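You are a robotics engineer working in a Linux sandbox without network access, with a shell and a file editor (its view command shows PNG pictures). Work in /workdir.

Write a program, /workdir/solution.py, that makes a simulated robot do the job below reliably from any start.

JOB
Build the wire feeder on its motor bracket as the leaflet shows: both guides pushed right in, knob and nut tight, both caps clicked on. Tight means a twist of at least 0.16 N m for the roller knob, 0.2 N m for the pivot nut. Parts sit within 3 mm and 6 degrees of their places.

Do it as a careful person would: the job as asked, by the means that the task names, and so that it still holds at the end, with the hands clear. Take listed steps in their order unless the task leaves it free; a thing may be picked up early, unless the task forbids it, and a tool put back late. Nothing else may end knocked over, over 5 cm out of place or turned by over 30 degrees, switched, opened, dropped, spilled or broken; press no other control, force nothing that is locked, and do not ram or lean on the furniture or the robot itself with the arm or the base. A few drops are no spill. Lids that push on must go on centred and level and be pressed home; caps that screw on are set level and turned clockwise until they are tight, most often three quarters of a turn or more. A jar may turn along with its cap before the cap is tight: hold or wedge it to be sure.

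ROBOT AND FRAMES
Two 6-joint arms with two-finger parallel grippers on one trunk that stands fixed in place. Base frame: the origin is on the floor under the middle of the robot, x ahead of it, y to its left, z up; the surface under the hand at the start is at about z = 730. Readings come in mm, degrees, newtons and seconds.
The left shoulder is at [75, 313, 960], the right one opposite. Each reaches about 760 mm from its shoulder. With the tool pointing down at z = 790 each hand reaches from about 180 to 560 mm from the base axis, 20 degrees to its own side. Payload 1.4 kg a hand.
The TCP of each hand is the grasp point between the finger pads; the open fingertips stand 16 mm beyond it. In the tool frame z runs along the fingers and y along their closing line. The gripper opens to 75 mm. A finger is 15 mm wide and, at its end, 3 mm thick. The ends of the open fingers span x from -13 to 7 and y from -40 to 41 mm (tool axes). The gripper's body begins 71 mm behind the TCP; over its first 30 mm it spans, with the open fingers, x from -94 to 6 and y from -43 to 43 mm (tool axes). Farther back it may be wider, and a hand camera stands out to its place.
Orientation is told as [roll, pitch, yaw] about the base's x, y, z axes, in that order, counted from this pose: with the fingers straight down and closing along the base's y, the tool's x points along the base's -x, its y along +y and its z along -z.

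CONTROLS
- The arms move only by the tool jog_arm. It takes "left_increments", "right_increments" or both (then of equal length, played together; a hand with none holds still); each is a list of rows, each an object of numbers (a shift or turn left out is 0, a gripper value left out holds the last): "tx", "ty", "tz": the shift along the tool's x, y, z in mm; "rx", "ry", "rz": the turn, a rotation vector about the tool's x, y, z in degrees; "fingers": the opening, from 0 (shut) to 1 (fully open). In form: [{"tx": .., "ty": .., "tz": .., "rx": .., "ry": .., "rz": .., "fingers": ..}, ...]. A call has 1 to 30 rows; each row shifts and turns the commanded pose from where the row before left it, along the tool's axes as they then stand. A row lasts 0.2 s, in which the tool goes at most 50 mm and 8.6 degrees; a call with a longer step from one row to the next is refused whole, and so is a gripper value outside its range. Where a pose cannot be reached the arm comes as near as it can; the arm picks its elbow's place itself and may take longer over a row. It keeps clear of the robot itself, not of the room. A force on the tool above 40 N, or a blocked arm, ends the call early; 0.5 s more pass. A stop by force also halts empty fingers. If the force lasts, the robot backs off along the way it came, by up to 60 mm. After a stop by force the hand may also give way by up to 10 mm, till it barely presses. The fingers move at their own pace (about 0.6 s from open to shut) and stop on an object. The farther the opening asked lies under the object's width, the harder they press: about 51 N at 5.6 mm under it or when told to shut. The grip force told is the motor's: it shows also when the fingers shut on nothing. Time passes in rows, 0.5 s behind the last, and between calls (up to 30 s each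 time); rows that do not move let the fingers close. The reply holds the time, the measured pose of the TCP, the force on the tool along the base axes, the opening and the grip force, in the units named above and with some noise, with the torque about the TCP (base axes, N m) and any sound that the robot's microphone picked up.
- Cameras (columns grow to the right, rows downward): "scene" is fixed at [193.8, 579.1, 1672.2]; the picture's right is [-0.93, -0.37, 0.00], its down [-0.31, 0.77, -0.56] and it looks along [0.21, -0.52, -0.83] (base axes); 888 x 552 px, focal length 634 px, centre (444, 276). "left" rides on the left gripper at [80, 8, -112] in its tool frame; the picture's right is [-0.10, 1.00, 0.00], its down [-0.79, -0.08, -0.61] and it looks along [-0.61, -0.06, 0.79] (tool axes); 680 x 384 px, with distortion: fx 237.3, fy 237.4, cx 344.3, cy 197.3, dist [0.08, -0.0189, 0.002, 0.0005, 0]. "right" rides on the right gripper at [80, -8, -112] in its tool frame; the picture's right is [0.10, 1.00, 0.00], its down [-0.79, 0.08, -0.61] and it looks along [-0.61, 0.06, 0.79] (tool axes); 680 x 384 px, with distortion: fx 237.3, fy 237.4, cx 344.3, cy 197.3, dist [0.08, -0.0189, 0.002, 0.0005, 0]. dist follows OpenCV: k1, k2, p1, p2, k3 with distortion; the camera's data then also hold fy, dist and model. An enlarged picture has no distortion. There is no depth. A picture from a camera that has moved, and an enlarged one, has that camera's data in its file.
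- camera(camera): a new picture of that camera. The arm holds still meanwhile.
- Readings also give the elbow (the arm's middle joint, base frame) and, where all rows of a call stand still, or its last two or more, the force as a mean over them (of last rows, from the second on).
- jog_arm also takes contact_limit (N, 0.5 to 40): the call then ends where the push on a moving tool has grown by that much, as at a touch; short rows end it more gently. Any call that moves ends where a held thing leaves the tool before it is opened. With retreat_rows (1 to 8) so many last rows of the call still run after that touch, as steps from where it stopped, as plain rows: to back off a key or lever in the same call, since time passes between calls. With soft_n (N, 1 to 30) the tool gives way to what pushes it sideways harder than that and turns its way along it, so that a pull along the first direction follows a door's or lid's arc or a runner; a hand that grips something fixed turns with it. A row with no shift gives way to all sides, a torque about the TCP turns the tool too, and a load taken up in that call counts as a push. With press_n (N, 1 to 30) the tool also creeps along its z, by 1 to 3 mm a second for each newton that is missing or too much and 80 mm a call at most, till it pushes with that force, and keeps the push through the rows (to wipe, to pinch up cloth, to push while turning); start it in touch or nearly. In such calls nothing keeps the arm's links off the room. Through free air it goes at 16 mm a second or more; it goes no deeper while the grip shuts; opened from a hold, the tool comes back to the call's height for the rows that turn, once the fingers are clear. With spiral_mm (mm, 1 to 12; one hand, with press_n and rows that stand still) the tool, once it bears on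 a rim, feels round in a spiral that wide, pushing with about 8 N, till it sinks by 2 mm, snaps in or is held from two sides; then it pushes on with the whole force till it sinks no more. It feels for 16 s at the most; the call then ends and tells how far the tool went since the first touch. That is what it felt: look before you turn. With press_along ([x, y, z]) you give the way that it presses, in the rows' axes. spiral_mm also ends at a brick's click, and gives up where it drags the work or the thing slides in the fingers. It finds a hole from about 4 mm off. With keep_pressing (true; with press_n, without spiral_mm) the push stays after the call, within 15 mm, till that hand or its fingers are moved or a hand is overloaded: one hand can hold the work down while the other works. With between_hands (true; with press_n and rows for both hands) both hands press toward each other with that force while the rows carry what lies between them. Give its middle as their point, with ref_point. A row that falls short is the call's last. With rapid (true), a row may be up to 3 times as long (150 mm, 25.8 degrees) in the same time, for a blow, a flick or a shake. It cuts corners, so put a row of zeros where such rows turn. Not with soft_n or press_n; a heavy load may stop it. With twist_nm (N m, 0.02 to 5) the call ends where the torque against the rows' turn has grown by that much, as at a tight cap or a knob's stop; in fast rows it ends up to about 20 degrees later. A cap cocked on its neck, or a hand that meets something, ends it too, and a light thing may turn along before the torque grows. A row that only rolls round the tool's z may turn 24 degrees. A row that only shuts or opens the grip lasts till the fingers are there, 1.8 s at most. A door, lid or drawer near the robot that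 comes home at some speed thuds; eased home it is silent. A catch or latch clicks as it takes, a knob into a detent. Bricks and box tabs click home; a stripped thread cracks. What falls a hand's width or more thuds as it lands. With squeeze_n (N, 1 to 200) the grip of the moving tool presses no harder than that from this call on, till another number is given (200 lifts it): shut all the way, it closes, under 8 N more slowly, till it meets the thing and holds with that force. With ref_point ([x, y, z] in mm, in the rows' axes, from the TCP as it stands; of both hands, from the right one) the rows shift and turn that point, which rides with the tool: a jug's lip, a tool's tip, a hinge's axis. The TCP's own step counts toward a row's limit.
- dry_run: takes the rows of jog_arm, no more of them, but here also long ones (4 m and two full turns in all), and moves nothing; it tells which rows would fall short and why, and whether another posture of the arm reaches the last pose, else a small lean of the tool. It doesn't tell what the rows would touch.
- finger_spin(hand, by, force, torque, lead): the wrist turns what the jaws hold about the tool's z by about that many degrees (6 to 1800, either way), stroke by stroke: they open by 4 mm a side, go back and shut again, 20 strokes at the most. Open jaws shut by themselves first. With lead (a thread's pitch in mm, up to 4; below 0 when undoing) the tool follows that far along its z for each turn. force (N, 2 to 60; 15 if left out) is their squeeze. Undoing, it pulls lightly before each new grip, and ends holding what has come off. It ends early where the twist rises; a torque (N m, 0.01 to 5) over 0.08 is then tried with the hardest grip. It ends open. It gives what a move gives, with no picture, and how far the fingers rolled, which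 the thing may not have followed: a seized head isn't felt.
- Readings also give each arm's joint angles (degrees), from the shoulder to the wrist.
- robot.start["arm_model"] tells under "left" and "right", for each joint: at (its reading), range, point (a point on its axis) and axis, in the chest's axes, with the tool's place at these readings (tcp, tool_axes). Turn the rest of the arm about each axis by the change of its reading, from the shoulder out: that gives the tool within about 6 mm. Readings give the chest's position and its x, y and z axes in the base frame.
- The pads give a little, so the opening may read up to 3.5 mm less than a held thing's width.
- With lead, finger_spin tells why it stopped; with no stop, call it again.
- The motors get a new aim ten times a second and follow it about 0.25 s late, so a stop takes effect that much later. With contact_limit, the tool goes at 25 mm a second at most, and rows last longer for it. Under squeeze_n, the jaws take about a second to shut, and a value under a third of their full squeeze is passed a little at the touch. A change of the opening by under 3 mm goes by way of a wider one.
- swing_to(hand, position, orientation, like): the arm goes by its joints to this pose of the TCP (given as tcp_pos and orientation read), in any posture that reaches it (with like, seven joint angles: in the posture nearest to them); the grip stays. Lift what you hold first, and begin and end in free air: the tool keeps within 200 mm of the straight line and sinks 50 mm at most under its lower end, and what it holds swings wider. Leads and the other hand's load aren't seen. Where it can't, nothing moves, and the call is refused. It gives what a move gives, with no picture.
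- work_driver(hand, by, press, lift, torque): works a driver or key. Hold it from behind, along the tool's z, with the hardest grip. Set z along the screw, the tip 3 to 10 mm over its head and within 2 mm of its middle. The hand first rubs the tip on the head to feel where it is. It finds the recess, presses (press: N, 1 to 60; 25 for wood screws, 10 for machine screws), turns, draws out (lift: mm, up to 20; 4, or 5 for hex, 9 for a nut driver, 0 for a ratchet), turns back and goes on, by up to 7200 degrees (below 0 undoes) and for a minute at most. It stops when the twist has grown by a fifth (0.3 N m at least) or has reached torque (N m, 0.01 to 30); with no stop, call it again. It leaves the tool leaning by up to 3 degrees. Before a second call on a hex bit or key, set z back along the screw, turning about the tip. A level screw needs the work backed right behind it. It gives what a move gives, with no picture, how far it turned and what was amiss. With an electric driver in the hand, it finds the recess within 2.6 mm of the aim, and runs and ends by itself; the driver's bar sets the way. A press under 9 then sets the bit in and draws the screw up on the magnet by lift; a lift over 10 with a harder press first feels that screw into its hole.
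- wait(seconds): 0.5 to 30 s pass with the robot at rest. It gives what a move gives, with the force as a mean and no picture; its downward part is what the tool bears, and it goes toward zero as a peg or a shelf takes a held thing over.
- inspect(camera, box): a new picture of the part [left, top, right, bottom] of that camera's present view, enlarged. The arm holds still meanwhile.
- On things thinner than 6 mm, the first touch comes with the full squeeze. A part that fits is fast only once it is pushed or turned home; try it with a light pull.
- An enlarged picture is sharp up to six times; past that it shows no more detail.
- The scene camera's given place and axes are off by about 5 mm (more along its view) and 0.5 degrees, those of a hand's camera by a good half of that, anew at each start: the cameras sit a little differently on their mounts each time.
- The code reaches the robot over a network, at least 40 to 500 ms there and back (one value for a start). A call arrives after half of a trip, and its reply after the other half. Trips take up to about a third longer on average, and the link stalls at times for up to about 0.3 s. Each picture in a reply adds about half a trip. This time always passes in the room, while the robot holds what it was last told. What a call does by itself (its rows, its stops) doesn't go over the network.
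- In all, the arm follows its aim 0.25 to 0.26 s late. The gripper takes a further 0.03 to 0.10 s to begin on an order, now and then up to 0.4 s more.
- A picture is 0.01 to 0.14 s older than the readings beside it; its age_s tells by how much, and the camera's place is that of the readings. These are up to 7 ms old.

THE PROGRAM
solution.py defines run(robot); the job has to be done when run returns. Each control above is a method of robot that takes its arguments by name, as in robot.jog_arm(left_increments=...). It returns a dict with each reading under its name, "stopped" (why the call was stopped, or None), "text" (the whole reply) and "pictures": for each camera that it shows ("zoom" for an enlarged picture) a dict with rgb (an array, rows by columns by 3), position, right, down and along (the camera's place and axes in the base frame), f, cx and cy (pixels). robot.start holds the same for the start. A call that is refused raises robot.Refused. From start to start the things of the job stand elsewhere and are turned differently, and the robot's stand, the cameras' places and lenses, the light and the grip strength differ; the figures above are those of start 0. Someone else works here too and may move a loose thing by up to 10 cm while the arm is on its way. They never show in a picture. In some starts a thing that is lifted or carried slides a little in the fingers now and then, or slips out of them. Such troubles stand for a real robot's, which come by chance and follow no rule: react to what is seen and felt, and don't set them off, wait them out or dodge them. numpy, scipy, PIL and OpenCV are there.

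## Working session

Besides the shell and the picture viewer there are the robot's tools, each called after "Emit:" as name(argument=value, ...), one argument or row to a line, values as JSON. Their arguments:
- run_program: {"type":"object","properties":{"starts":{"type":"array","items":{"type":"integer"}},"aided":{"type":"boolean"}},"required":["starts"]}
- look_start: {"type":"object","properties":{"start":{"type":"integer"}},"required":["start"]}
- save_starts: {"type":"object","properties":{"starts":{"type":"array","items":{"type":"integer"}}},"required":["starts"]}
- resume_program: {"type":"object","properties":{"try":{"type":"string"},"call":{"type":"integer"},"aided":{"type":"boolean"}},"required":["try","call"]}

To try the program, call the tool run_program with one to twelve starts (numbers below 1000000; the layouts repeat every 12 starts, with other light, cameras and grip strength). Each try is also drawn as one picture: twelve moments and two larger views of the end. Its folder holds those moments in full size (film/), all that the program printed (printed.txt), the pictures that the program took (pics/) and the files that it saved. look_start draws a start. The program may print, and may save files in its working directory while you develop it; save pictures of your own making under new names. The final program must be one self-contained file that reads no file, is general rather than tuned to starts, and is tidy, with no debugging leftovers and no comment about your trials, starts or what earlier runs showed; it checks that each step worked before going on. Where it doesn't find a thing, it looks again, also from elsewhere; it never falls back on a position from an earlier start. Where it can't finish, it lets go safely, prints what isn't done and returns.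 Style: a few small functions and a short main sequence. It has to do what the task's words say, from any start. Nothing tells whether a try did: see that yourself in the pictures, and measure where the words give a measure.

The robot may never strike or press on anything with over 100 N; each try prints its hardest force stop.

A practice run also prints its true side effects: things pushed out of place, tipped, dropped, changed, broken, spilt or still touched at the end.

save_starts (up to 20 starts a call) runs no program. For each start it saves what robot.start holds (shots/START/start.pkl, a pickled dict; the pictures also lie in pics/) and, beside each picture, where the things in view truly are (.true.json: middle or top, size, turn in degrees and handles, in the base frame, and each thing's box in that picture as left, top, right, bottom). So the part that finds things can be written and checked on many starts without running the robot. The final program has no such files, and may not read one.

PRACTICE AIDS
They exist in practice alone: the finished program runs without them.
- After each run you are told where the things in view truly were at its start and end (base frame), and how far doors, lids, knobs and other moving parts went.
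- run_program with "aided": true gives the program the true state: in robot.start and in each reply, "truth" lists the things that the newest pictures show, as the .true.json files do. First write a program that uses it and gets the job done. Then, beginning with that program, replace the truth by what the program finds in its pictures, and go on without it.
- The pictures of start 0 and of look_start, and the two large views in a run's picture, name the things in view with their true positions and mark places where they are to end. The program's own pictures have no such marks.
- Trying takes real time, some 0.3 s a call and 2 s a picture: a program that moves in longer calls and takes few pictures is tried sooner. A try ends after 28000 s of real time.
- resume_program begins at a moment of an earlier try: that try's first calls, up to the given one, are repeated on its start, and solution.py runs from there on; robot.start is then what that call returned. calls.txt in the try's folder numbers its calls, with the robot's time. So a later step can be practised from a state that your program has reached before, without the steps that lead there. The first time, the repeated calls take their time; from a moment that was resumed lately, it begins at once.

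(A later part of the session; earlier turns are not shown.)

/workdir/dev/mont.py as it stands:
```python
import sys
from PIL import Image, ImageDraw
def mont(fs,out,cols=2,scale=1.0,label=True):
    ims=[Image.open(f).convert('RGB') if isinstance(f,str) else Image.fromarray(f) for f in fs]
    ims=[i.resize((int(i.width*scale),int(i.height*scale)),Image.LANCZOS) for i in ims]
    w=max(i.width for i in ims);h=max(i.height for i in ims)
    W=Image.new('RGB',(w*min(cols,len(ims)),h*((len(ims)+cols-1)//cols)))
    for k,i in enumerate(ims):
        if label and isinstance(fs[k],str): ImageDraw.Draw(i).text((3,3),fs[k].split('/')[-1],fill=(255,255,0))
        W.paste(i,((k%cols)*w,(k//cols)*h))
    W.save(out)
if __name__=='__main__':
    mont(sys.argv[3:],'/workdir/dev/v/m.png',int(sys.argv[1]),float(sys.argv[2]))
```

Emit:
run_program(
  starts=[24,25,26,27,28,29,30,31,32,33,34,35],
)

```text
start 24: the program ran to its end; ended at 1635 s after 1069 calls; force stops 0; side effects: none; picture: runs/035_start24/film.png
truly, at the start (base frame, mm): feed motor bracket middle [394.0, -7.0, 781.0], turned 84.0 degrees; drive roller middle [611.0, 370.0, 736.0], turned 93.0 degrees; inlet guide middle [468.0, 400.0, 736.0], turned -22.0 degrees; outlet guide middle [446.0, -211.0, 746.0], turned -168.0 degrees; pressure arm middle [368.0, 183.0, 753.0], turned 72.0 degrees; pressure bearing middle [582.0, -36.0, 734.0], turned -13.0 degrees; tension lever middle [601.0, -149.0, 738.0], turned -140.0 degrees; roller knob middle [298.0, 237.0, 738.0], turned -139.0 degrees; pivot nut middle [519.0, 217.0, 747.0], turned 74.0 degrees; bearing cap middle [306.0, -266.0, 736.0], turned -108.0 degrees; lever cap middle [362.0, -237.0, 746.0], turned -179.0 degrees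; roller parts board middle [460.0, 280.0, 742.0], turned -90.0 degrees; lever parts board middle [460.0, -200.0, 742.0], turned -90.0 degrees
truly, at the end (base frame, mm): feed motor bracket middle [394.0, -8.0, 781.0], turned 84.0 degrees; drive roller middle [430.0, -13.0, 808.0], turned 92.0 degrees; inlet guide middle [408.0, -60.0, 807.0], turned -97.0 degrees; outlet guide middle [418.0, 38.0, 807.0], turned 84.0 degrees; pressure arm middle [388.0, -6.0, 810.0], turned 84.0 degrees; pressure bearing middle [400.0, -8.0, 807.0], turned -76.0 degrees; tension lever middle [393.0, 39.0, 820.0], turned 83.0 degrees; roller knob middle [429.0, -12.0, 823.0], turned 1.0 degrees; pivot nut middle [373.0, -51.0, 817.0], turned 65.0 degrees; bearing cap middle [400.0, -9.0, 819.0], turned 31.0 degrees; lever cap middle [445.0, 33.0, 831.0], turned 70.0 degrees; locking peg middle [322.0, -564.0, 747.0], turned -90.0 degrees; castor wheel middle [426.0, -501.0, 746.0], turned to -0.1 degrees (shut 0.0, open 360.0); castor bag middle [433.0, -528.0, 751.0]; castor fork middle [433.0, -520.0, 750.0], turned to -1.6 degrees (shut 0.0, open 360.0); base castor middle [436.0, -539.0, 755.0], turned 174.0 degrees
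truly, parts that move: castor wheel turns from 0 (shut) to 360 (open) degrees: -0.1 at the start, -0.1 to -0.1 on the way, -0.1 at the end; castor fork turns from 0 (shut) to 360 (open) degrees: -1.6 at the start, -1.6 to -1.5 on the way, -1.6 at the end
The wire feeder is built.

start 25: the program ran to its end; ended at 1654 s after 1190 calls; force stops 1, the hardest at 40 N; side effects: none; picture: runs/035_start25/film.png
truly, at the start (base frame, mm): feed motor bracket middle [463.0, -117.0, 781.0], turned -87.0 degrees; drive roller middle [236.0, -65.0, 736.0], turned -176.0 degrees; inlet guide middle [487.0, 124.0, 746.0], turned -164.0 degrees; outlet guide middle [456.0, -394.0, 746.0], turned 127.0 degrees; pressure arm middle [366.0, 235.0, 754.0], turned -159.0 degrees; pressure bearing middle [295.0, -183.0, 734.0], turned -86.0 degrees; tension lever middle [285.0, -379.0, 738.0], turned 5.0 degrees; roller knob middle [303.0, -70.0, 738.0], turned 81.0 degrees; pivot nut middle [493.0, 12.0, 737.0], turned -4.0 degrees; bearing cap middle [257.0, -464.0, 736.0], turned -141.0 degrees; lever cap middle [369.0, -481.0, 736.0], turned -7.0 degrees; lever parts board middle [423.0, -324.0, 742.0], turned -96.0 degrees; roller parts board middle [403.0, 154.0, 742.0], turned -103.0 degrees
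truly, at the end (base frame, mm): feed motor bracket middle [462.0, -116.0, 781.0], turned -90.0 degrees; drive roller middle [426.0, -116.0, 808.0], turned -128.0 degrees; inlet guide middle [441.0, -67.0, 807.0], turned 90.0 degrees; outlet guide middle [442.0, -165.0, 807.0], turned -90.0 degrees; pressure arm middle [467.0, -117.0, 810.0], turned -89.0 degrees; pressure bearing middle [456.0, -116.0, 807.0], turned -155.0 degrees; tension lever middle [339.0, -543.0, 739.0], turned -107.0 degrees; roller knob middle [426.0, -116.0, 823.0], turned 79.0 degrees; pivot nut middle [478.0, -71.0, 817.0], turned -49.0 degrees; bearing cap middle [455.0, -116.0, 819.0], turned -110.0 degrees; lever cap middle [369.0, -481.0, 736.0], turned -7.0 degrees; lever parts board middle [423.0, -324.0, 742.0], turned -96.0 degrees; castor wheel middle [375.0, -651.0, 746.0], turned to -0.1 degrees (shut 0.0, open 360.0); locking peg middle [271.0, -715.0, 747.0], turned -80.0 degrees; castor fork middle [383.0, -670.0, 750.0], turned to -2.2 degrees (shut 0.0, open 360.0); castor bag middle [382.0, -678.0, 750.0]
truly, parts that move: castor wheel turns from 0 (shut) to 360 (open) degrees: -0.1 at the start, -0.1 to -0.1 on the way, -0.1 at the end; castor fork turns from 0 (shut) to 360 (open) degrees: -1.6 at the start, -2.2 to -1.5 on the way, -2.2 at the end; castor fork turns from 0 (shut) to 360 (open) degrees: -1.5 at the start, -1.5 to -1.5 on the way, -1.5 at the end; castor fork turns from 0 (shut) to 360 (open) degrees: -1.6 at the start, -1.6 to -1.6 on the way, -1.6 at the end
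Not done: tension lever, lever cap.

start 26: the program ran to its end; ended at 944 s after 619 calls; force stops 0; side effects: none; picture: runs/035_start26/film.png
truly, at the start (base frame, mm): feed motor bracket middle [404.0, -28.0, 781.0], turned -102.0 degrees; drive roller middle [572.0, 2.0, 736.0], turned -159.0 degrees; inlet guide middle [566.0, 283.0, 736.0], turned -154.0 degrees; outlet guide middle [383.0, -188.0, 736.0], turned -143.0 degrees; pressure arm middle [222.0, 230.0, 744.0], turned -31.0 degrees; pressure bearing middle [286.0, -161.0, 734.0], turned 139.0 degrees; tension lever middle [249.0, -405.0, 738.0], turned -161.0 degrees; roller knob middle [337.0, 140.0, 748.0], turned -90.0 degrees; pivot nut middle [440.0, 120.0, 747.0], turned 38.0 degrees; bearing cap middle [258.0, -306.0, 746.0], turned -8.0 degrees; lever cap middle [356.0, -337.0, 746.0], turned 100.0 degrees; roller parts board middle [410.0, 180.0, 742.0], turned -90.0 degrees; lever parts board middle [359.0, -324.0, 742.0], turned -82.0 degrees; wire feeder leaflet middle [736.0, -87.0, 863.0], turned -85.0 degrees
truly, at the end (base frame, mm): feed motor bracket middle [404.0, -28.0, 781.0], turned -102.0 degrees; drive roller middle [369.0, -20.0, 808.0], turned -148.0 degrees; outlet guide middle [374.0, -72.0, 807.0], turned -102.0 degrees; pressure arm middle [218.0, 231.0, 744.0], turned -32.0 degrees; pressure bearing middle [286.0, -161.0, 734.0], turned 139.0 degrees; tension lever middle [249.0, -405.0, 738.0], turned -161.0 degrees; roller knob middle [369.0, -20.0, 823.0], turned -102.0 degrees; pivot nut middle [440.0, 120.0, 747.0], turned 38.0 degrees; bearing cap middle [258.0, -306.0, 746.0], turned -8.0 degrees; lever cap middle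 [356.0, -337.0, 746.0], turned 100.0 degrees; lever parts board middle [359.0, -324.0, 742.0], turned -82.0 degrees; castor wheel middle [375.0, -601.0, 746.0], turned to -0.1 degrees (shut 0.0, open 360.0); locking peg middle [272.0, -664.0, 747.0], turned -90.0 degrees; castor bag middle [383.0, -628.0, 751.0]; castor fork middle [383.0, -620.0, 750.0], turned to -1.6 degrees (shut 0.0, open 360.0); locking peg middle [272.0, -718.0, 747.0], turned -90.0 degrees
truly, parts that move: castor wheel turns from 0 (shut) to 360 (open) degrees: -0.1 at the start, -0.1 to -0.1 on the way, -0.1 at the end; castor fork turns from 0 (shut) to 360 (open) degrees: -1.6 at the start, -1.6 to -1.5 on the way, -1.6 at the end
Not done: pressure arm, pivot nut, pressure bearing, bearing cap, tension lever, lever cap.

start 27: the program ran to its end; ended at 1101 s after 934 calls; force stops 0; side effects: none; picture: runs/035_start27/film.png
truly, at the start (base frame, mm): feed motor bracket middle [415.0, -29.0, 781.0], turned 42.0 degrees; drive roller middle [242.0, 78.0, 736.0], turned -37.0 degrees; inlet guide middle [560.0, 261.0, 736.0], turned 112.0 degrees; outlet guide middle [449.0, -187.0, 746.0], turned 99.0 degrees; pressure arm middle [340.0, 337.0, 744.0], turned 3.0 degrees; pressure bearing middle [239.0, -50.0, 734.0], turned 109.0 degrees; tension lever middle [281.0, -234.0, 742.0], turned 143.0 degrees; roller knob middle [263.0, 224.0, 738.0], turned 164.0 degrees; pivot nut middle [542.0, 119.0, 737.0], turned 112.0 degrees; bearing cap middle [272.0, -321.0, 736.0], turned 140.0 degrees; lever cap middle [393.0, -375.0, 736.0], turned -60.0 degrees; roller parts board middle [410.0, 230.0, 742.0], turned -90.0 degrees; lever parts board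 middle [410.0, -250.0, 742.0], turned -90.0 degrees; wire feeder leaflet middle [707.0, 38.0, 863.0], turned -90.0 degrees
truly, at the end (base frame, mm): feed motor bracket middle [414.0, -30.0, 781.0], turned 41.0 degrees; drive roller middle [438.0, -57.0, 808.0], turned -73.0 degrees; outlet guide middle [464.0, -12.0, 807.0], turned 41.0 degrees; pressure arm middle [412.0, -25.0, 810.0], turned 42.0 degrees; pressure bearing middle [419.0, -35.0, 807.0], turned -74.0 degrees; tension lever middle [446.0, 6.0, 820.0], turned 41.0 degrees; roller knob middle [438.0, -57.0, 823.0], turned -68.0 degrees; pivot nut middle [370.0, -48.0, 817.0], turned 66.0 degrees; bearing cap middle [419.0, -34.0, 819.0], turned 115.0 degrees; lever cap middle [480.0, -33.0, 831.0], turned 23.0 degrees; locking peg middle [272.0, -614.0, 747.0], turned -90.0 degrees; castor wheel middle [375.0, -551.0, 746.0], turned to -0.1 degrees (shut 0.0, open 360.0); castor bag middle [383.0, -578.0, 751.0]; castor fork middle [383.0, -570.0, 750.0], turned to -1.6 degrees (shut 0.0, open 360.0); base castor middle [386.0, -589.0, 755.0], turned 174.0 degrees; locking peg middle [272.0, -668.0, 747.0], turned -90.0 degrees
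truly, parts that move: castor wheel turns from 0 (shut) to 360 (open) degrees: -0.1 at the start, -0.1 to -0.1 on the way, -0.1 at the end; castor fork turns from 0 (shut) to 360 (open) degrees: -1.6 at the start, -1.6 to -1.5 on the way, -1.6 at the end
The wire feeder is built.

start 28: the program ran to its end; ended at 1516 s after 1196 calls; force stops 0; side effects: none; picture: runs/035_start28/film.png
truly, at the start (base frame, mm): feed motor bracket middle [363.0, -101.0, 781.0], turned -83.0 degrees; drive roller middle [458.0, 136.0, 746.0], turned -88.0 degrees; inlet guide middle [462.0, 225.0, 736.0], turned -7.0 degrees; outlet guide middle [512.0, -262.0, 736.0], turned -81.0 degrees; pressure arm middle [339.0, 88.0, 754.0], turned -107.0 degrees; pressure bearing middle [503.0, -479.0, 740.0], turned -82.0 degrees; tension lever middle [284.0, -346.0, 738.0], turned -7.0 degrees; roller knob middle [282.0, 175.0, 748.0], turned -74.0 degrees; pivot nut middle [545.0, 108.0, 737.0], turned 137.0 degrees; bearing cap middle [472.0, -497.0, 736.0], turned -105.0 degrees; lever cap middle [492.0, -438.0, 746.0], turned -79.0 degrees; roller parts board middle [356.0, 130.0, 742.0], turned -103.0 degrees; lever parts board middle [479.0, -387.0, 742.0], turned -79.0 degrees; wire feeder leaflet middle [714.0, -79.0, 863.0], turned -89.0 degrees
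truly, at the end (base frame, mm): feed motor bracket middle [362.0, -101.0, 781.0], turned -83.0 degrees; drive roller middle [327.0, -105.0, 808.0], turned -172.0 degrees; inlet guide middle [337.0, -54.0, 807.0], turned 97.0 degrees; outlet guide middle [348.0, -152.0, 807.0], turned -83.0 degrees; pressure arm middle [368.0, -102.0, 810.0], turned -83.0 degrees; pressure bearing middle [355.0, -102.0, 807.0], turned 66.0 degrees; tension lever middle [373.0, -146.0, 820.0], turned -83.0 degrees; roller knob middle [326.0, -105.0, 823.0], turned 34.0 degrees; pivot nut middle [373.0, -54.0, 817.0], turned 88.0 degrees; bearing cap middle [356.0, -102.0, 820.0], turned -109.0 degrees; lever cap middle [322.0, -153.0, 831.0], turned -30.0 degrees; castor wheel middle [375.0, -651.0, 746.0], turned to -0.1 degrees (shut 0.0, open 360.0); lever parts board middle [479.0, -387.0, 742.0], turned -79.0 degrees; castor fork middle [383.0, -670.0, 750.0], turned to -1.6 degrees (shut 0.0, open 360.0); castor bag middle [383.0, -678.0, 751.0]; locking peg middle [272.0, -714.0, 747.0], turned -90.0 degrees
truly, parts that move: castor wheel turns from 0 (shut) to 360 (open) degrees: -0.1 at the start, -0.2 to -0 on the way, -0.1 at the end; castor fork turns from 0 (shut) to 360 (open) degrees: -1.6 at the start, -1.6 to -1 on the way, -1.6 at the end; castor wheel turns from 0 (shut) to 360 (open) degrees: -0 at the start, -0 to -0 on the way, -0 at the end; castor wheel turns from 0 (shut) to 360 (open) degrees: -0.1 at the start, -0.1 to -0.1 on the way, -0.1 at the end; castor wheel turns from 0 (shut) to 360 (open) degrees: -0 at the start, -0 to -0 on the way, -0 at the end; castor wheel turns from 0 (shut) to 360 (open) degrees: -0.2 at the start, -0.2 to -0.2 on the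 way, -0.2 at the end; castor wheel turns from 0 (shut) to 360 (open) degrees: -0.2 at the start, -0.2 to -0.2 on the way, -0.2 at the end
The wire feeder is built.

start 29: the program ran to its end; ended at 1254 s after 1121 calls; force stops 0; side effects: none; picture: runs/035_start29/film.png
truly, at the start (base frame, mm): feed motor bracket middle [482.0, -23.0, 781.0], turned -92.0 degrees; drive roller middle [636.0, 63.0, 736.0], turned -162.0 degrees; inlet guide middle [578.0, 370.0, 736.0], turned -102.0 degrees; outlet guide middle [445.0, -179.0, 746.0], turned -146.0 degrees; pressure arm middle [329.0, 305.0, 744.0], turned -107.0 degrees; pressure bearing middle [335.0, -89.0, 734.0], turned -12.0 degrees; tension lever middle [587.0, -197.0, 742.0], turned -74.0 degrees; roller knob middle [333.0, 133.0, 738.0], turned 40.0 degrees; pivot nut middle [518.0, 187.0, 747.0], turned 127.0 degrees; bearing cap middle [307.0, -243.0, 736.0], turned -92.0 degrees; lever cap middle [446.0, -318.0, 746.0], turned 73.0 degrees; locking peg middle [322.0, -614.0, 747.0], turned -90.0 degrees; castor wheel middle [425.0, -551.0, 746.0], turned to -0.1 degrees (shut 0.0, open 360.0); castor bag middle [433.0, -578.0, 751.0]; castor fork middle [433.0, -570.0, 750.0], turned to -1.6 degrees (shut 0.0, open 360.0); base castor middle [436.0, -589.0, 755.0], turned 174.0 degrees
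truly, at the end (base frame, mm): feed motor bracket middle [481.0, -23.0, 781.0], turned -91.0 degrees; drive roller middle [445.0, -22.0, 808.0], turned 150.0 degrees; inlet guide middle [462.0, 27.0, 807.0], turned 88.0 degrees; outlet guide middle [460.0, -71.0, 807.0], turned -91.0 degrees; pressure arm middle [486.0, -24.0, 810.0], turned -91.0 degrees; pressure bearing middle [474.0, -23.0, 807.0], turned -39.0 degrees; tension lever middle [485.0, -69.0, 820.0], turned -91.0 degrees; roller knob middle [445.0, -22.0, 823.0], turned 89.0 degrees; pivot nut middle [498.0, 22.0, 817.0], turned 123.0 degrees; bearing cap middle [475.0, -23.0, 819.0], turned -83.0 degrees; lever cap middle [434.0, -69.0, 831.0], turned 93.0 degrees; castor wheel middle [425.0, -551.0, 746.0], turned to -0.1 degrees (shut 0.0, open 360.0); castor bag middle [433.0, -578.0, 751.0]; castor fork middle [433.0, -570.0, 750.0], turned to -1.6 degrees (shut 0.0, open 360.0); base castor middle [436.0, -589.0, 755.0], turned 174.0 degrees; peg board middle [322.0, -695.0, 738.0], turned -90.0 degrees
truly, parts that move: castor wheel turns from 0 (shut) to 360 (open) degrees: -0.1 at the start, -0.1 to -0.1 on the way, -0.1 at the end; castor fork turns from 0 (shut) to 360 (open) degrees: -1.6 at the start, -1.6 to -1.5 on the way, -1.6 at the end
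The wire feeder is built.

start 30: the program ran to its end; ended at 2287 s after 1723 calls; force stops 0; side effects: none; picture: runs/035_start30/film.png
truly, at the start (base frame, mm): feed motor bracket middle [422.0, -55.0, 781.0], turned -45.0 degrees; drive roller middle [542.0, 298.0, 736.0], turned 126.0 degrees; inlet guide middle [515.0, 224.0, 746.0], turned 109.0 degrees; outlet guide middle [422.0, -286.0, 746.0], turned 177.0 degrees; pressure arm middle [318.0, 245.0, 744.0], turned -128.0 degrees; pressure bearing middle [537.0, -262.0, 744.0], turned -88.0 degrees; tension lever middle [563.0, -206.0, 738.0], turned 80.0 degrees; roller knob middle [374.0, 107.0, 748.0], turned -13.0 degrees; pivot nut middle [549.0, 168.0, 747.0], turned -165.0 degrees; bearing cap middle [299.0, -346.0, 736.0], turned 138.0 degrees; lever cap middle [485.0, -461.0, 736.0], turned -177.0 degrees; locking peg middle [322.0, -664.0, 747.0], turned -90.0 degrees; castor wheel middle [425.0, -601.0, 746.0], turned to -0.1 degrees (shut 0.0, open 360.0); castor bag middle [433.0, -628.0, 751.0]; castor fork middle [433.0, -620.0, 750.0], turned to -1.6 degrees (shut 0.0, open 360.0); base castor middle [436.0, -639.0, 755.0], turned 174.0 degrees
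truly, at the end (base frame, mm): feed motor bracket middle [422.0, -54.0, 781.0], turned -47.0 degrees; drive roller middle [396.0, -78.0, 808.0], turned 96.0 degrees; inlet guide middle [374.0, -32.0, 807.0], turned 133.0 degrees; outlet guide middle [441.0, -103.0, 807.0], turned -47.0 degrees; pressure arm middle [427.0, -51.0, 810.0], turned -47.0 degrees; pressure bearing middle [418.0, -58.0, 807.0], turned 51.0 degrees; tension lever middle [457.0, -86.0, 837.0], turned -46.0 degrees; roller knob middle [396.0, -79.0, 823.0], turned -9.0 degrees; pivot nut middle [403.0, -10.0, 817.0], turned -164.0 degrees; bearing cap middle [418.0, -59.0, 819.0], turned -164.0 degrees; lever cap middle [485.0, -461.0, 736.0], turned -177.0 degrees; castor wheel middle [425.0, -601.0, 746.0], turned to -0.1 degrees (shut 0.0, open 360.0); castor fork middle [433.0, -620.0, 750.0], turned to -1.6 degrees (shut 0.0, open 360.0); castor bag middle [433.0, -628.0, 751.0]; lever parts board middle [460.0, -300.0, 742.0], turned -90.0 degrees; base castor middle [436.0, -639.0, 755.0], turned 174.0 degrees
truly, parts that move: castor wheel turns from 0 (shut) to 360 (open) degrees: -0.1 at the start, -0.1 to -0 on the way, -0.1 at the end; castor fork turns from 0 (shut) to 360 (open) degrees: -1.6 at the start, -1.6 to -1.5 on the way, -1.6 at the end
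Not done: tension lever, lever cap.

start 31: the program ran to its end; ended at 1699 s after 1123 calls; force stops 2, the hardest at 44 N; side effects: none; picture: runs/035_start31/film.png
truly, at the start (base frame, mm): feed motor bracket middle [508.0, -21.0, 781.0], turned -80.0 degrees; drive roller middle [465.0, 132.0, 741.0], turned -161.0 degrees; inlet guide middle [512.0, 274.0, 746.0], turned 117.0 degrees; outlet guide middle [332.0, -174.0, 746.0], turned 20.0 degrees; pressure arm middle [568.0, 378.0, 744.0], turned -154.0 degrees; pressure bearing middle [591.0, -196.0, 734.0], turned 125.0 degrees; tension lever middle [261.0, -154.0, 738.0], turned -3.0 degrees; roller knob middle [326.0, 113.0, 738.0], turned 152.0 degrees; pivot nut middle [625.0, 182.0, 737.0], turned -2.0 degrees; bearing cap middle [296.0, -380.0, 736.0], turned -9.0 degrees; lever cap middle [368.0, -295.0, 746.0], turned 52.0 degrees; lever parts board middle [395.0, -243.0, 742.0], turned -82.0 degrees; roller parts board middle [460.0, 230.0, 742.0], turned -90.0 degrees
truly, at the end (base frame, mm): feed motor bracket middle [507.0, -20.0, 781.0], turned -81.0 degrees; drive roller middle [472.0, -26.0, 808.0], turned -138.0 degrees; inlet guide middle [480.0, 25.0, 807.0], turned 99.0 degrees; outlet guide middle [495.0, -72.0, 807.0], turned -81.0 degrees; pressure arm middle [513.0, -21.0, 810.0], turned -80.0 degrees; pressure bearing middle [501.0, -21.0, 807.0], turned 126.0 degrees; tension lever middle [520.0, -65.0, 820.0], turned -80.0 degrees; roller knob middle [472.0, -26.0, 823.0], turned 146.0 degrees; pivot nut middle [516.0, 27.0, 817.0], turned 6.0 degrees; bearing cap middle [501.0, -22.0, 819.0], turned 80.0 degrees; lever cap middle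 [469.0, -74.0, 831.0], turned 115.0 degrees; castor wheel middle [426.0, -550.0, 746.0], turned to -0.1 degrees (shut 0.0, open 360.0); castor bag middle [433.0, -578.0, 751.0]; castor fork middle [433.0, -570.0, 750.0], turned to -1.6 degrees (shut 0.0, open 360.0); base castor middle [436.0, -589.0, 755.0], turned 174.0 degrees; lever parts board middle [395.0, -243.0, 742.0], turned -82.0 degrees
truly, parts that move: castor wheel turns from 0 (shut) to 360 (open) degrees: -0.1 at the start, -0.1 to -0 on the way, -0.1 at the end; castor fork turns from 0 (shut) to 360 (open) degrees: -1.6 at the start, -1.6 to -1.5 on the way, -1.6 at the end
The wire feeder is built.

start 32: the program ran to its end; ended at 2367 s after 1773 calls; force stops 1, the hardest at 40 N; side effects: none; picture: runs/035_start32/film.png
truly, at the start (base frame, mm): feed motor bracket middle [361.0, 54.0, 781.0], turned 18.0 degrees; drive roller middle [545.0, 180.0, 736.0], turned 37.0 degrees; inlet guide middle [483.0, 391.0, 736.0], turned -154.0 degrees; outlet guide middle [389.0, -104.0, 741.0], turned 44.0 degrees; pressure arm middle [330.0, 394.0, 750.0], turned 140.0 degrees; pressure bearing middle [250.0, -179.0, 734.0], turned 10.0 degrees; tension lever middle [470.0, -173.0, 744.0], turned -39.0 degrees; roller knob middle [290.0, 263.0, 748.0], turned 170.0 degrees; pivot nut middle [599.0, 235.0, 737.0], turned -35.0 degrees; bearing cap middle [244.0, -224.0, 736.0], turned 9.0 degrees; lever cap middle [417.0, -267.0, 746.0], turned -149.0 degrees; roller parts board middle [378.0, 276.0, 742.0], turned -98.0 degrees; lever parts board middle [414.0, -227.0, 742.0], turned -117.0 degrees
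truly, at the end (base frame, mm): feed motor bracket middle [360.0, 54.0, 781.0], turned 18.0 degrees; drive roller middle [372.0, 20.0, 808.0], turned 3.0 degrees; inlet guide middle [320.0, 19.0, 807.0], turned -162.0 degrees; outlet guide middle [413.0, 50.0, 807.0], turned 18.0 degrees; pressure arm middle [360.0, 60.0, 810.0], turned 18.0 degrees; pressure bearing middle [362.0, 48.0, 807.0], turned 55.0 degrees; tension lever middle [379.0, -262.0, 748.0], turned -84.0 degrees; roller knob middle [372.0, 20.0, 823.0], turned -136.0 degrees; pivot nut middle [313.0, 56.0, 817.0], turned -71.0 degrees; bearing cap middle [362.0, 48.0, 819.0], turned 105.0 degrees; lever cap middle [413.0, -276.0, 746.0], turned -149.0 degrees; locking peg middle [272.0, -564.0, 747.0], turned -90.0 degrees; castor wheel middle [376.0, -501.0, 746.0], turned to -0.1 degrees (shut 0.0, open 360.0); castor bag middle [383.0, -528.0, 751.0]; castor fork middle [383.0, -520.0, 750.0], turned to -1.6 degrees (shut 0.0, open 360.0); base castor middle [386.0, -539.0, 755.0], turned 174.0 degrees
truly, parts that move: castor wheel turns from 0 (shut) to 360 (open) degrees: -0.1 at the start, -0.1 to -0.1 on the way, -0.1 at the end; castor fork turns from 0 (shut) to 360 (open) degrees: -1.6 at the start, -1.6 to -1.5 on the way, -1.6 at the end
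Not done: tension lever, lever cap.

start 33: the program ran to its end; ended at 2679 s after 1905 calls; force stops 0; side effects: none; picture: runs/035_start33/film.png
truly, at the start (base frame, mm): feed motor bracket middle [410.0, -110.0, 781.0], turned -90.0 degrees; drive roller middle [261.0, 226.0, 736.0], turned -21.0 degrees; inlet guide middle [563.0, 148.0, 736.0], turned 121.0 degrees; outlet guide middle [426.0, -305.0, 746.0], turned 62.0 degrees; pressure arm middle [245.0, 9.0, 744.0], turned -73.0 degrees; pressure bearing middle [571.0, -161.0, 734.0], turned -62.0 degrees; tension lever middle [455.0, -227.0, 738.0], turned 84.0 degrees; roller knob middle [336.0, 11.0, 738.0], turned 64.0 degrees; pivot nut middle [564.0, -17.0, 737.0], turned -21.0 degrees; bearing cap middle [271.0, -328.0, 736.0], turned 139.0 degrees; lever cap middle [412.0, -391.0, 746.0], turned 115.0 degrees; roller parts board middle [410.0, 130.0, 742.0], turned -90.0 degrees; lever parts board middle [472.0, -360.0, 742.0], turned -91.0 degrees
truly, at the end (base frame, mm): feed motor bracket middle [411.0, -109.0, 781.0], turned -94.0 degrees; drive roller middle [374.0, -107.0, 808.0], turned 100.0 degrees; inlet guide middle [394.0, -59.0, 807.0], turned 86.0 degrees; outlet guide middle [387.0, -156.0, 807.0], turned -94.0 degrees; pressure arm middle [416.0, -111.0, 810.0], turned -94.0 degrees; tension lever middle [420.0, -140.0, 815.0], turned 106.0 degrees; roller knob middle [375.0, -106.0, 823.0], turned 26.0 degrees; pivot nut middle [430.0, -65.0, 817.0], turned -24.0 degrees; bearing cap middle [404.0, -109.0, 819.0], turned 147.0 degrees; lever cap middle [412.0, -391.0, 746.0], turned 115.0 degrees; castor wheel middle [375.0, -651.0,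 746.0], turned to -0.1 degrees (shut 0.0, open 360.0); lever parts board middle [472.0, -360.0, 742.0], turned -91.0 degrees; castor fork middle [383.0, -670.0, 750.0], turned to -1.6 degrees (shut 0.0, open 360.0); castor bag middle [383.0, -678.0, 751.0]; locking peg middle [272.0, -714.0, 747.0], turned -90.0 degrees; base castor middle [386.0, -689.0, 755.0], turned 174.0 degrees
truly, parts that move: castor wheel turns from 0 (shut) to 360 (open) degrees: -0.1 at the start, -0.1 to -0.1 on the way, -0.1 at the end; castor fork turns from 0 (shut) to 360 (open) degrees: -1.6 at the start, -1.6 to -1.5 on the way, -1.6 at the end
Not done: tension lever, lever cap.

start 34: the program ran to its end; ended at 1195 s after 940 calls; force stops 0; side effects: none; picture: runs/035_start34/film.png
truly, at the start (base frame, mm): feed motor bracket middle [425.0, 26.0, 781.0], turned -78.0 degrees; drive roller middle [239.0, 23.0, 736.0], turned -164.0 degrees; inlet guide middle [473.0, 369.0, 736.0], turned -155.0 degrees; outlet guide middle [317.0, -267.0, 746.0], turned -10.0 degrees; pressure arm middle [313.0, 253.0, 754.0], turned 138.0 degrees; pressure bearing middle [373.0, -110.0, 734.0], turned -67.0 degrees; tension lever middle [224.0, -131.0, 738.0], turned 104.0 degrees; roller knob middle [251.0, 149.0, 743.0], turned -102.0 degrees; pivot nut middle [542.0, 199.0, 737.0], turned -168.0 degrees; lever cap middle [356.0, -331.0, 746.0], turned -136.0 degrees; roller parts board middle [360.0, 230.0, 742.0], turned -90.0 degrees; lever parts board middle [392.0, -293.0, 742.0], turned -102.0 degrees; wire feeder leaflet middle [678.0, -105.0, 863.0], turned -87.0 degrees
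truly, at the end (base frame, mm): feed motor bracket middle [426.0, 26.0, 781.0], turned -82.0 degrees; drive roller middle [391.0, 21.0, 808.0], turned -66.0 degrees; inlet guide middle [399.0, 73.0, 807.0], turned 98.0 degrees; outlet guide middle [413.0, -25.0, 807.0], turned -82.0 degrees; pressure arm middle [432.0, 26.0, 810.0], turned -81.0 degrees; pressure bearing middle [420.0, 26.0, 807.0], turned 119.0 degrees; tension lever middle [438.0, -19.0, 820.0], turned -81.0 degrees; roller knob middle [390.0, 21.0, 823.0], turned -153.0 degrees; pivot nut middle [435.0, 73.0, 817.0], turned 143.0 degrees; bearing cap middle [420.0, 26.0, 819.0], turned -79.0 degrees; lever cap middle [387.0, -27.0, 831.0], turned 173.0 degrees; castor wheel middle [325.0, -550.0, 746.0], turned to -0.1 degrees (shut 0.0, open 360.0); castor bag middle [333.0, -578.0, 751.0]; castor fork middle [333.0, -570.0, 750.0], turned to -1.6 degrees (shut 0.0, open 360.0); locking peg middle [222.0, -614.0, 747.0], turned -90.0 degrees; base castor middle [336.0, -589.0, 755.0], turned 174.0 degrees
truly, parts that move: castor wheel turns from 0 (shut) to 360 (open) degrees: -0.1 at the start, -0.1 to -0.1 on the way, -0.1 at the end; castor fork turns from 0 (shut) to 360 (open) degrees: -1.5 at the start, -1.6 to -1.5 on the way, -1.6 at the end
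The wire feeder is built.

start 35: the program ran to its end; ended at 1961 s after 1393 calls; force stops 0; side effects: none; picture: runs/035_start35/film.png
truly, at the start (base frame, mm): feed motor bracket middle [426.0, -57.0, 781.0], turned -83.0 degrees; drive roller middle [483.0, 318.0, 736.0], turned -112.0 degrees; inlet guide middle [620.0, 223.0, 745.0], turned 9.0 degrees; outlet guide middle [544.0, -212.0, 746.0], turned 102.0 degrees; pressure arm middle [527.0, 169.0, 754.0], turned 96.0 degrees; pressure bearing middle [640.0, -185.0, 744.0], turned 77.0 degrees; tension lever middle [602.0, -294.0, 748.0], turned 121.0 degrees; roller knob middle [370.0, 84.0, 738.0], turned 54.0 degrees; pivot nut middle [655.0, 24.0, 737.0], turned 48.0 degrees; bearing cap middle [324.0, -323.0, 736.0], turned -17.0 degrees; lever cap middle [432.0, -371.0, 736.0], turned 14.0 degrees; locking peg middle [372.0, -664.0, 747.0], turned -90.0 degrees; castor wheel middle [475.0, -601.0, 746.0], turned to -0.1 degrees (shut 0.0, open 360.0); locking peg middle [372.0, -718.0, 747.0], turned -90.0 degrees; castor bag middle [483.0, -628.0, 751.0]; castor fork middle [483.0, -620.0, 750.0], turned to -1.6 degrees (shut 0.0, open 360.0)
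truly, at the end (base frame, mm): feed motor bracket middle [424.0, -55.0, 781.0], turned -85.0 degrees; drive roller middle [388.0, -58.0, 808.0], turned -156.0 degrees; inlet guide middle [399.0, -8.0, 807.0], turned 95.0 degrees; outlet guide middle [408.0, -107.0, 807.0], turned -84.0 degrees; pressure arm middle [429.0, -56.0, 810.0], turned -85.0 degrees; pressure bearing middle [417.0, -55.0, 807.0], turned 123.0 degrees; tension lever middle [430.0, -217.0, 739.0], turned 11.0 degrees; roller knob middle [388.0, -59.0, 823.0], turned 75.0 degrees; pivot nut middle [436.0, -9.0, 817.0], turned 34.0 degrees; bearing cap middle [417.0, -56.0, 819.0], turned -43.0 degrees; lever cap middle [432.0, -371.0, 736.0], turned 14.0 degrees; locking peg middle [372.0, -664.0, 747.0], turned -90.0 degrees; castor wheel middle [475.0, -601.0, 746.0], turned to -0.1 degrees (shut 0.0, open 360.0); castor fork middle [483.0, -620.0, 750.0], turned to -1.6 degrees (shut 0.0, open 360.0); castor bag middle [483.0, -628.0, 751.0]; locking peg middle [372.0, -718.0, 747.0], turned -90.0 degrees
truly, parts that move: castor wheel turns from 0 (shut) to 360 (open) degrees: -0.1 at the start, -0.1 to -0 on the way, -0.1 at the end; castor fork turns from 0 (shut) to 360 (open) degrees: -1.6 at the start, -1.6 to -1.5 on the way, -1.6 at the end; castor fork turns from 0 (shut) to 360 (open) degrees: -1.5 at the start, -1.5 to -1.5 on the way, -1.5 at the end; castor fork turns from 0 (shut) to 360 (open) degrees: -1.6 at the start, -1.6 to -1.6 on the way, -1.6 at the end
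Not done: tension lever, lever cap.
```

```bash
cd /workdir/runs && for d in 035_*; do echo "== $d"; awk '/CHECKPOINT/{p=$3" "$4} /TROUBLE|Error/{c=$1; $1="";$2=""; k=p":"substr($0,1,70); if(!(k in n)){o[++m]=k; f[k]=c}; n[k]++} END{for(i=1;i<=m;i++)print "  "f[o[i]], n[o[i]]"x", o[i]}' $d/o.txt; done
```

```text
== 035_start24
  [120] 1x inlet guide:  the left hand cannot reach that far
  [330] 1x outlet guide:  the outlet guide does not go on
  [976] 2x tension lever:  the tension lever has moved
== 035_start25
  [222] 1x outlet guide:  the outlet guide does not go on
  [510] 1x pivot nut:  the pivot nut has moved
  [514] 1x pivot nut:  the pivot nut is not where it was
  [815] 3x tension lever:  the tension lever has moved
  [886] 3x tension lever:  the tension lever does not go on
  [1061] 1x tension lever:  stopped in row 1 (right hand): the force on the tool passed its limi
  [1064] 17x tension lever:  the tension lever is not where it was
  [1080] 1x tension lever:  the fingers missed the tension lever
== 035_start26
  [272] 1x roller knob:  the roller knob is not where it was
  [448] 2x pressure arm:  the pressure arm is not where it was
  [459] 5x pressure arm:  neither hand can take the pressure arm as it lies
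  [508] 6x pressure arm:  the pressure arm has moved
  [520] 12x pressure arm:  something is in the way of the left hand
== 035_start27
== 035_start28
  [719] 1x pressure bearing:  the pressure bearing is not where it was
  [1019] 1x bearing cap:  the bearing cap does not go on
== 035_start29
  [168] 1x outlet guide:  the outlet guide has slipped out
  [169] 1x outlet guide:  stopped in row 1 (right hand): the held thing left the tool; the com
  [987] 1x tension lever:  the tension lever does not go on
== 035_start30
  [221] 1x outlet guide:  the outlet guide does not go on
  [837] 1x tension lever:  the tension lever has slipped out
  [838] 1x tension lever:  stopped in row 1 (right hand): the held thing left the tool; the com
  [931] 1x tension lever:  the tension lever does not go on
  [966] 2x tension lever:  the tension lever is not where it was
  [979] 1x tension lever:  neither hand can take the tension lever as it lies
  [1042] 18x tension lever:  the tension lever is not to be found
== 035_start31
  [884] 1x tension lever:  stopped in row 1 (right hand): the force on the tool passed its limi
  [889] 2x tension lever:  the tension lever has moved
  [899] 1x tension lever:  stopped in row 2 (right hand): the force on the tool passed its limi
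  [970] 1x tension lever:  the tension lever does not go on
  [983] 5x tension lever:  the tension lever is not where it was
== 035_start32
  [285] 1x outlet guide:  the outlet guide does not go on
  [826] 1x bearing cap:  the bearing cap is not where it was
  [881] 1x tension lever:  stopped in row 1 (right hand): the force on the tool passed its limi
  [884] 1x tension lever:  the tension lever is not where it was
  [925] 22x tension lever:  the tension lever is not to be found
  [1007] 1x tension lever:  the right hand cannot reach that far
== 035_start33
  [241] 1x roller knob:  the roller knob has moved
  [244] 1x roller knob:  the roller knob is not where it was
  [917] 2x tension lever:  the tension lever does not go on
  [1056] 20x tension lever:  the tension lever is not to be found
  [1075] 1x tension lever:  neither hand can take the tension lever as it lies
  [1092] 1x tension lever:  the tension lever is not where it was
== 035_start34
== 035_start35
  [281] 1x outlet guide:  the outlet guide does not go on
  [889] 18x tension lever:  the tension lever is not where it was
  [976] 4x tension lever:  the tension lever does not go on
  [1291] 1x tension lever:  the fingers missed the tension lever
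```

```bash
cd /workdir/dev && cat > tb <<'E'
#!/bin/bash
# trouble summary: tb 035
cd /workdir/runs
for d in $1_*; do echo "== $d $(tail -2 $d/o.txt | cut -c1-60 | tr '\n' ' ')"; awk '/CHECKPOINT/{p=$3" "$4} /TROUBLE|Error/{c=$1; $1="";$2=""; k=p":"substr($0,1,70); if(!(k in n)){o[++m]=k; f[k]=c}; n[k]++} END{for(i=1;i<=m;i++)print "  "f[o[i]], n[o[i]]"x", o[i]}' $d/o.txt; done
E
cat > rg <<'E'
#!/bin/bash
# log range: rg 035_start25 from to [exclude]
awk -F'[][]' -v a=$2 -v b=$3 '$2>=a && $2<=b' /workdir/runs/$1/o.txt | grep -v "${4:-\] bracket\|\] swing}" | tr -s ' ' | cut -c1-140
E
chmod +x tb rg; ./rg 035_start25 805 890 '\] bracket\|\] swing\|CHECK'
```

```text
[805] SAID ['heard: snap']
[805] press 15
[810] seated bearing cap [ 0.13 -0.12 -0.09 -0.1 0.12 0. ] 0.91
[810] plan tension lever 5.88 direct 5.88 here 4.12 1 spin 330 tilt 0.00 5
[813] loose tension lever [ 286.04 -431.42 730.05] [0.01 0.02 1. ] moved [-4.17 -1.16 0.55] 0.30
[813] plan tension lever 2.11 direct 2.11 here -1.41 1 spin 330 tilt 0.00 5
[815] near [ 3.59 8.81 -13.18] 0.47
[815] TROUBLE the tension lever has moved
[815] plan tension lever 9.17 direct 9.17 here 1.96 1 spin 345 tilt 0.00 5
[818] loose tension lever [ 286.35 -429.15 725.99] [ 0.02 -0.07 1. ] moved [ 0.31 2.27 -4.06] 0.50
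[818] plan tension lever 5.80 direct 5.80 here 3.89 1 spin 345 tilt 0.00 5
[820] near [-1.12 1.41 2.63] 0.48
[822] at grip [ 0.1 -1.11 -0.7 0.31 0.15 -0.08]
[823] closed 13.10 58.50
[825] held tension lever [-0.69 0.37 20.15] [ 0.58 0.37 -0.7 -0.23 1.7 3.15] 0.72
[825] seat cost 0.91
[828] held tension lever [-1.05 0.34 20.72] [ 0.38 -0.02 -0.56 0.02 0.31 0.92] 0.82
[828] off [-1.47 -2.4 ] 26.87 [0.03 0.64 1.07] [0.9, -0.4, 1.3]
[831] held tension lever [-1.28 0.31 20.92] [ 0.23 -0.03 -0.19 -0.03 -0.36 0.56] 0.78
[831] off [-1.84 -1.42] 15.09 [-0.34 0.1 0.65] [-5.0, -2.2, -0.1]
[834] held tension lever [-1.38 0.37 21.08] [ 0.11 0.06 -0.16 -0.08 0.23 0.25] 0.72
[834] off [-0.34 0.61] 11.24 [0.02 0.33 0.54] [-3.0, -2.5, 2.2]
[837] held tension lever [-1.44 0.35 21.21] [ 0.06 -0.01 -0.13 -0.06 0.08 -0.04] 0.72
[837] off [-0.23 0.74] 11.10 [-0. 0.39 0.28] [2.8, 2.5, 5.1]
[840] held tension lever [-1.47 0.34 21.25] [ 0.03 -0.01 -0.04 -0.03 0.04 0.11] 0.72
[840] off [-0.18 0.68] 11.08 [-0.04 0.45 0.15] [2.3, 2.7, 6.6]
[843] held tension lever [-1.53 0.33 21.33] [ 0.07 -0.01 -0.08 -0.05 0.03 -0.18] 0.72
[843] off [-0.09 0.64] 10.98 [ 0.02 0.22 -0.04] [3.4, 1.5, 7.8]
[846] held tension lever [-1.57 0.31 21.37] [ 0.04 -0.01 -0.04 -0.03 -0.09 0.06] 0.72
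[846] off [-0. 0.52] 10.89 [-0.04 0.09 0.01] [2.5, 2.3, 11.5]
[849] held tension lever [-2.9 0.34 23.01] [ 1.39 0.04 -1.59 -0.07 -2.33 0.47] 0.72
[849] off [ 0.34 -0.39] 9.63 [-0.92 -1.8 0.47] [-1.2, -0.1, -2.1]
[852] held tension lever [-2.96 0.38 23.18] [ 0.06 0.04 -0.18 0.05 0.38 -0.04] 0.74
[852] off [-0.62 0.63] 9.15 [ 0.26 -0.03 0.06] [-5.4, -1.5, 1.5]
[855] held tension lever [-2.99 0.41 23.23] [ 0.03 0.03 -0.04 -0.01 0.03 0.01] 0.70
[855] off [-0.41 0.55] 9.09 [0.23 0.2 0.09] [-3.0, 0.3, 4.8]
[858] held tension lever [-2.97 0.41 23.19] [-0.02 0. 0.04 0.01 0.08 -0.02] 0.69
[858] off [-0.31 0.44] 9.12 [0.24 0.24 0.04] [-2.5, 1.4, 9.2]
[861] held tension lever [-3.02 0.39 23.26] [ 0.05 -0.01 -0.07 -0.01 -0.13 -0.06] 0.70
[861] off [-0.14 0.27] 9.07 [ 0.19 0.11 -0.03] [-1.0, 1.4, 10.1]
[864] held tension lever [-3.08 0.38 23.33] [ 0.06 -0.01 -0.07 0.02 0.06 0.05] 0.74
[864] off [-0.58 -0.09] 10.10 [ 0.16 0.38 -0.02] [-1.7, -0.1, -1.5]
[867] held tension lever [-3.1 0.41 23.35] [ 0.02 0.03 -0.02 -0.01 0.03 0.02] 0.74
[867] off [0.85 0.28] 9.01 [ 0.33 -0.13 0. ] [6.3, 1.8, 3.4]
[870] held tension lever [-3.13 0.43 23.38] [ 0.03 0.02 -0.03 0.03 -0.11 -0.05] 0.74
[870] off [0.85 0.28] 8.98 [ 0.34 -0.29 -0.04] [3.8, 1.2, 7.5]
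[873] held tension lever [-1.91 0.36 21.91] [-1.23 -0.09 1.47 0.06 2.09 -0.22] 0.72
[873] off [-0.55 0.66] 10.41 [ 1.1 1.65 -0.19] [1.5, 1.2, 7.1]
[876] held tension lever [-1.93 0.33 21.83] [ 0.01 -0.03 0.08 0.01 -0.46 0.08] 0.75
[876] off [-0.14 0.63] 10.54 [ 0.58 -0.39 -0.18] [3.6, 0.3, 2.7]
[879] held tension lever [-2. 0.31 21.82] [ 0.07 -0.02 0.01 0.06 -0.39 -0.08] 0.74
[879] off [0. 0.55] 10.51 [ 0.49 -0.84 -0.19] [-4.9, -2.0, 4.4]
[882] held tension lever [-2.14 0.34 22.1 ] [ 0.15 0.03 -0.27 0.01 0.05 0.11] 0.75
[882] off [0.03 0.43] 10.28 [ 0.28 -0.15 -0.01] [-2.9, -0.6, 4.8]
[885] held tension lever [-2.22 0.35 22.18] [ 0.09 0.01 -0.08 0.03 -0.14 0.01] 0.73
[885] off [0.12 0.3 ] 10.15 [ 0.24 -0.3 0.06] [1.8, 2.0, 10.7]
[886] TROUBLE the tension lever does not go on
```

```bash
cd /workdir/dev && R=../runs/035_start25/fit; python3 mont.py 2 1 $R/0813.jpg $R/0815.jpg $R/0820.jpg $R/0846.jpg ../runs/035_start33/fit/0916.jpg ../runs/035_start29/fit/0986.jpg
```

```text
(no output)
```

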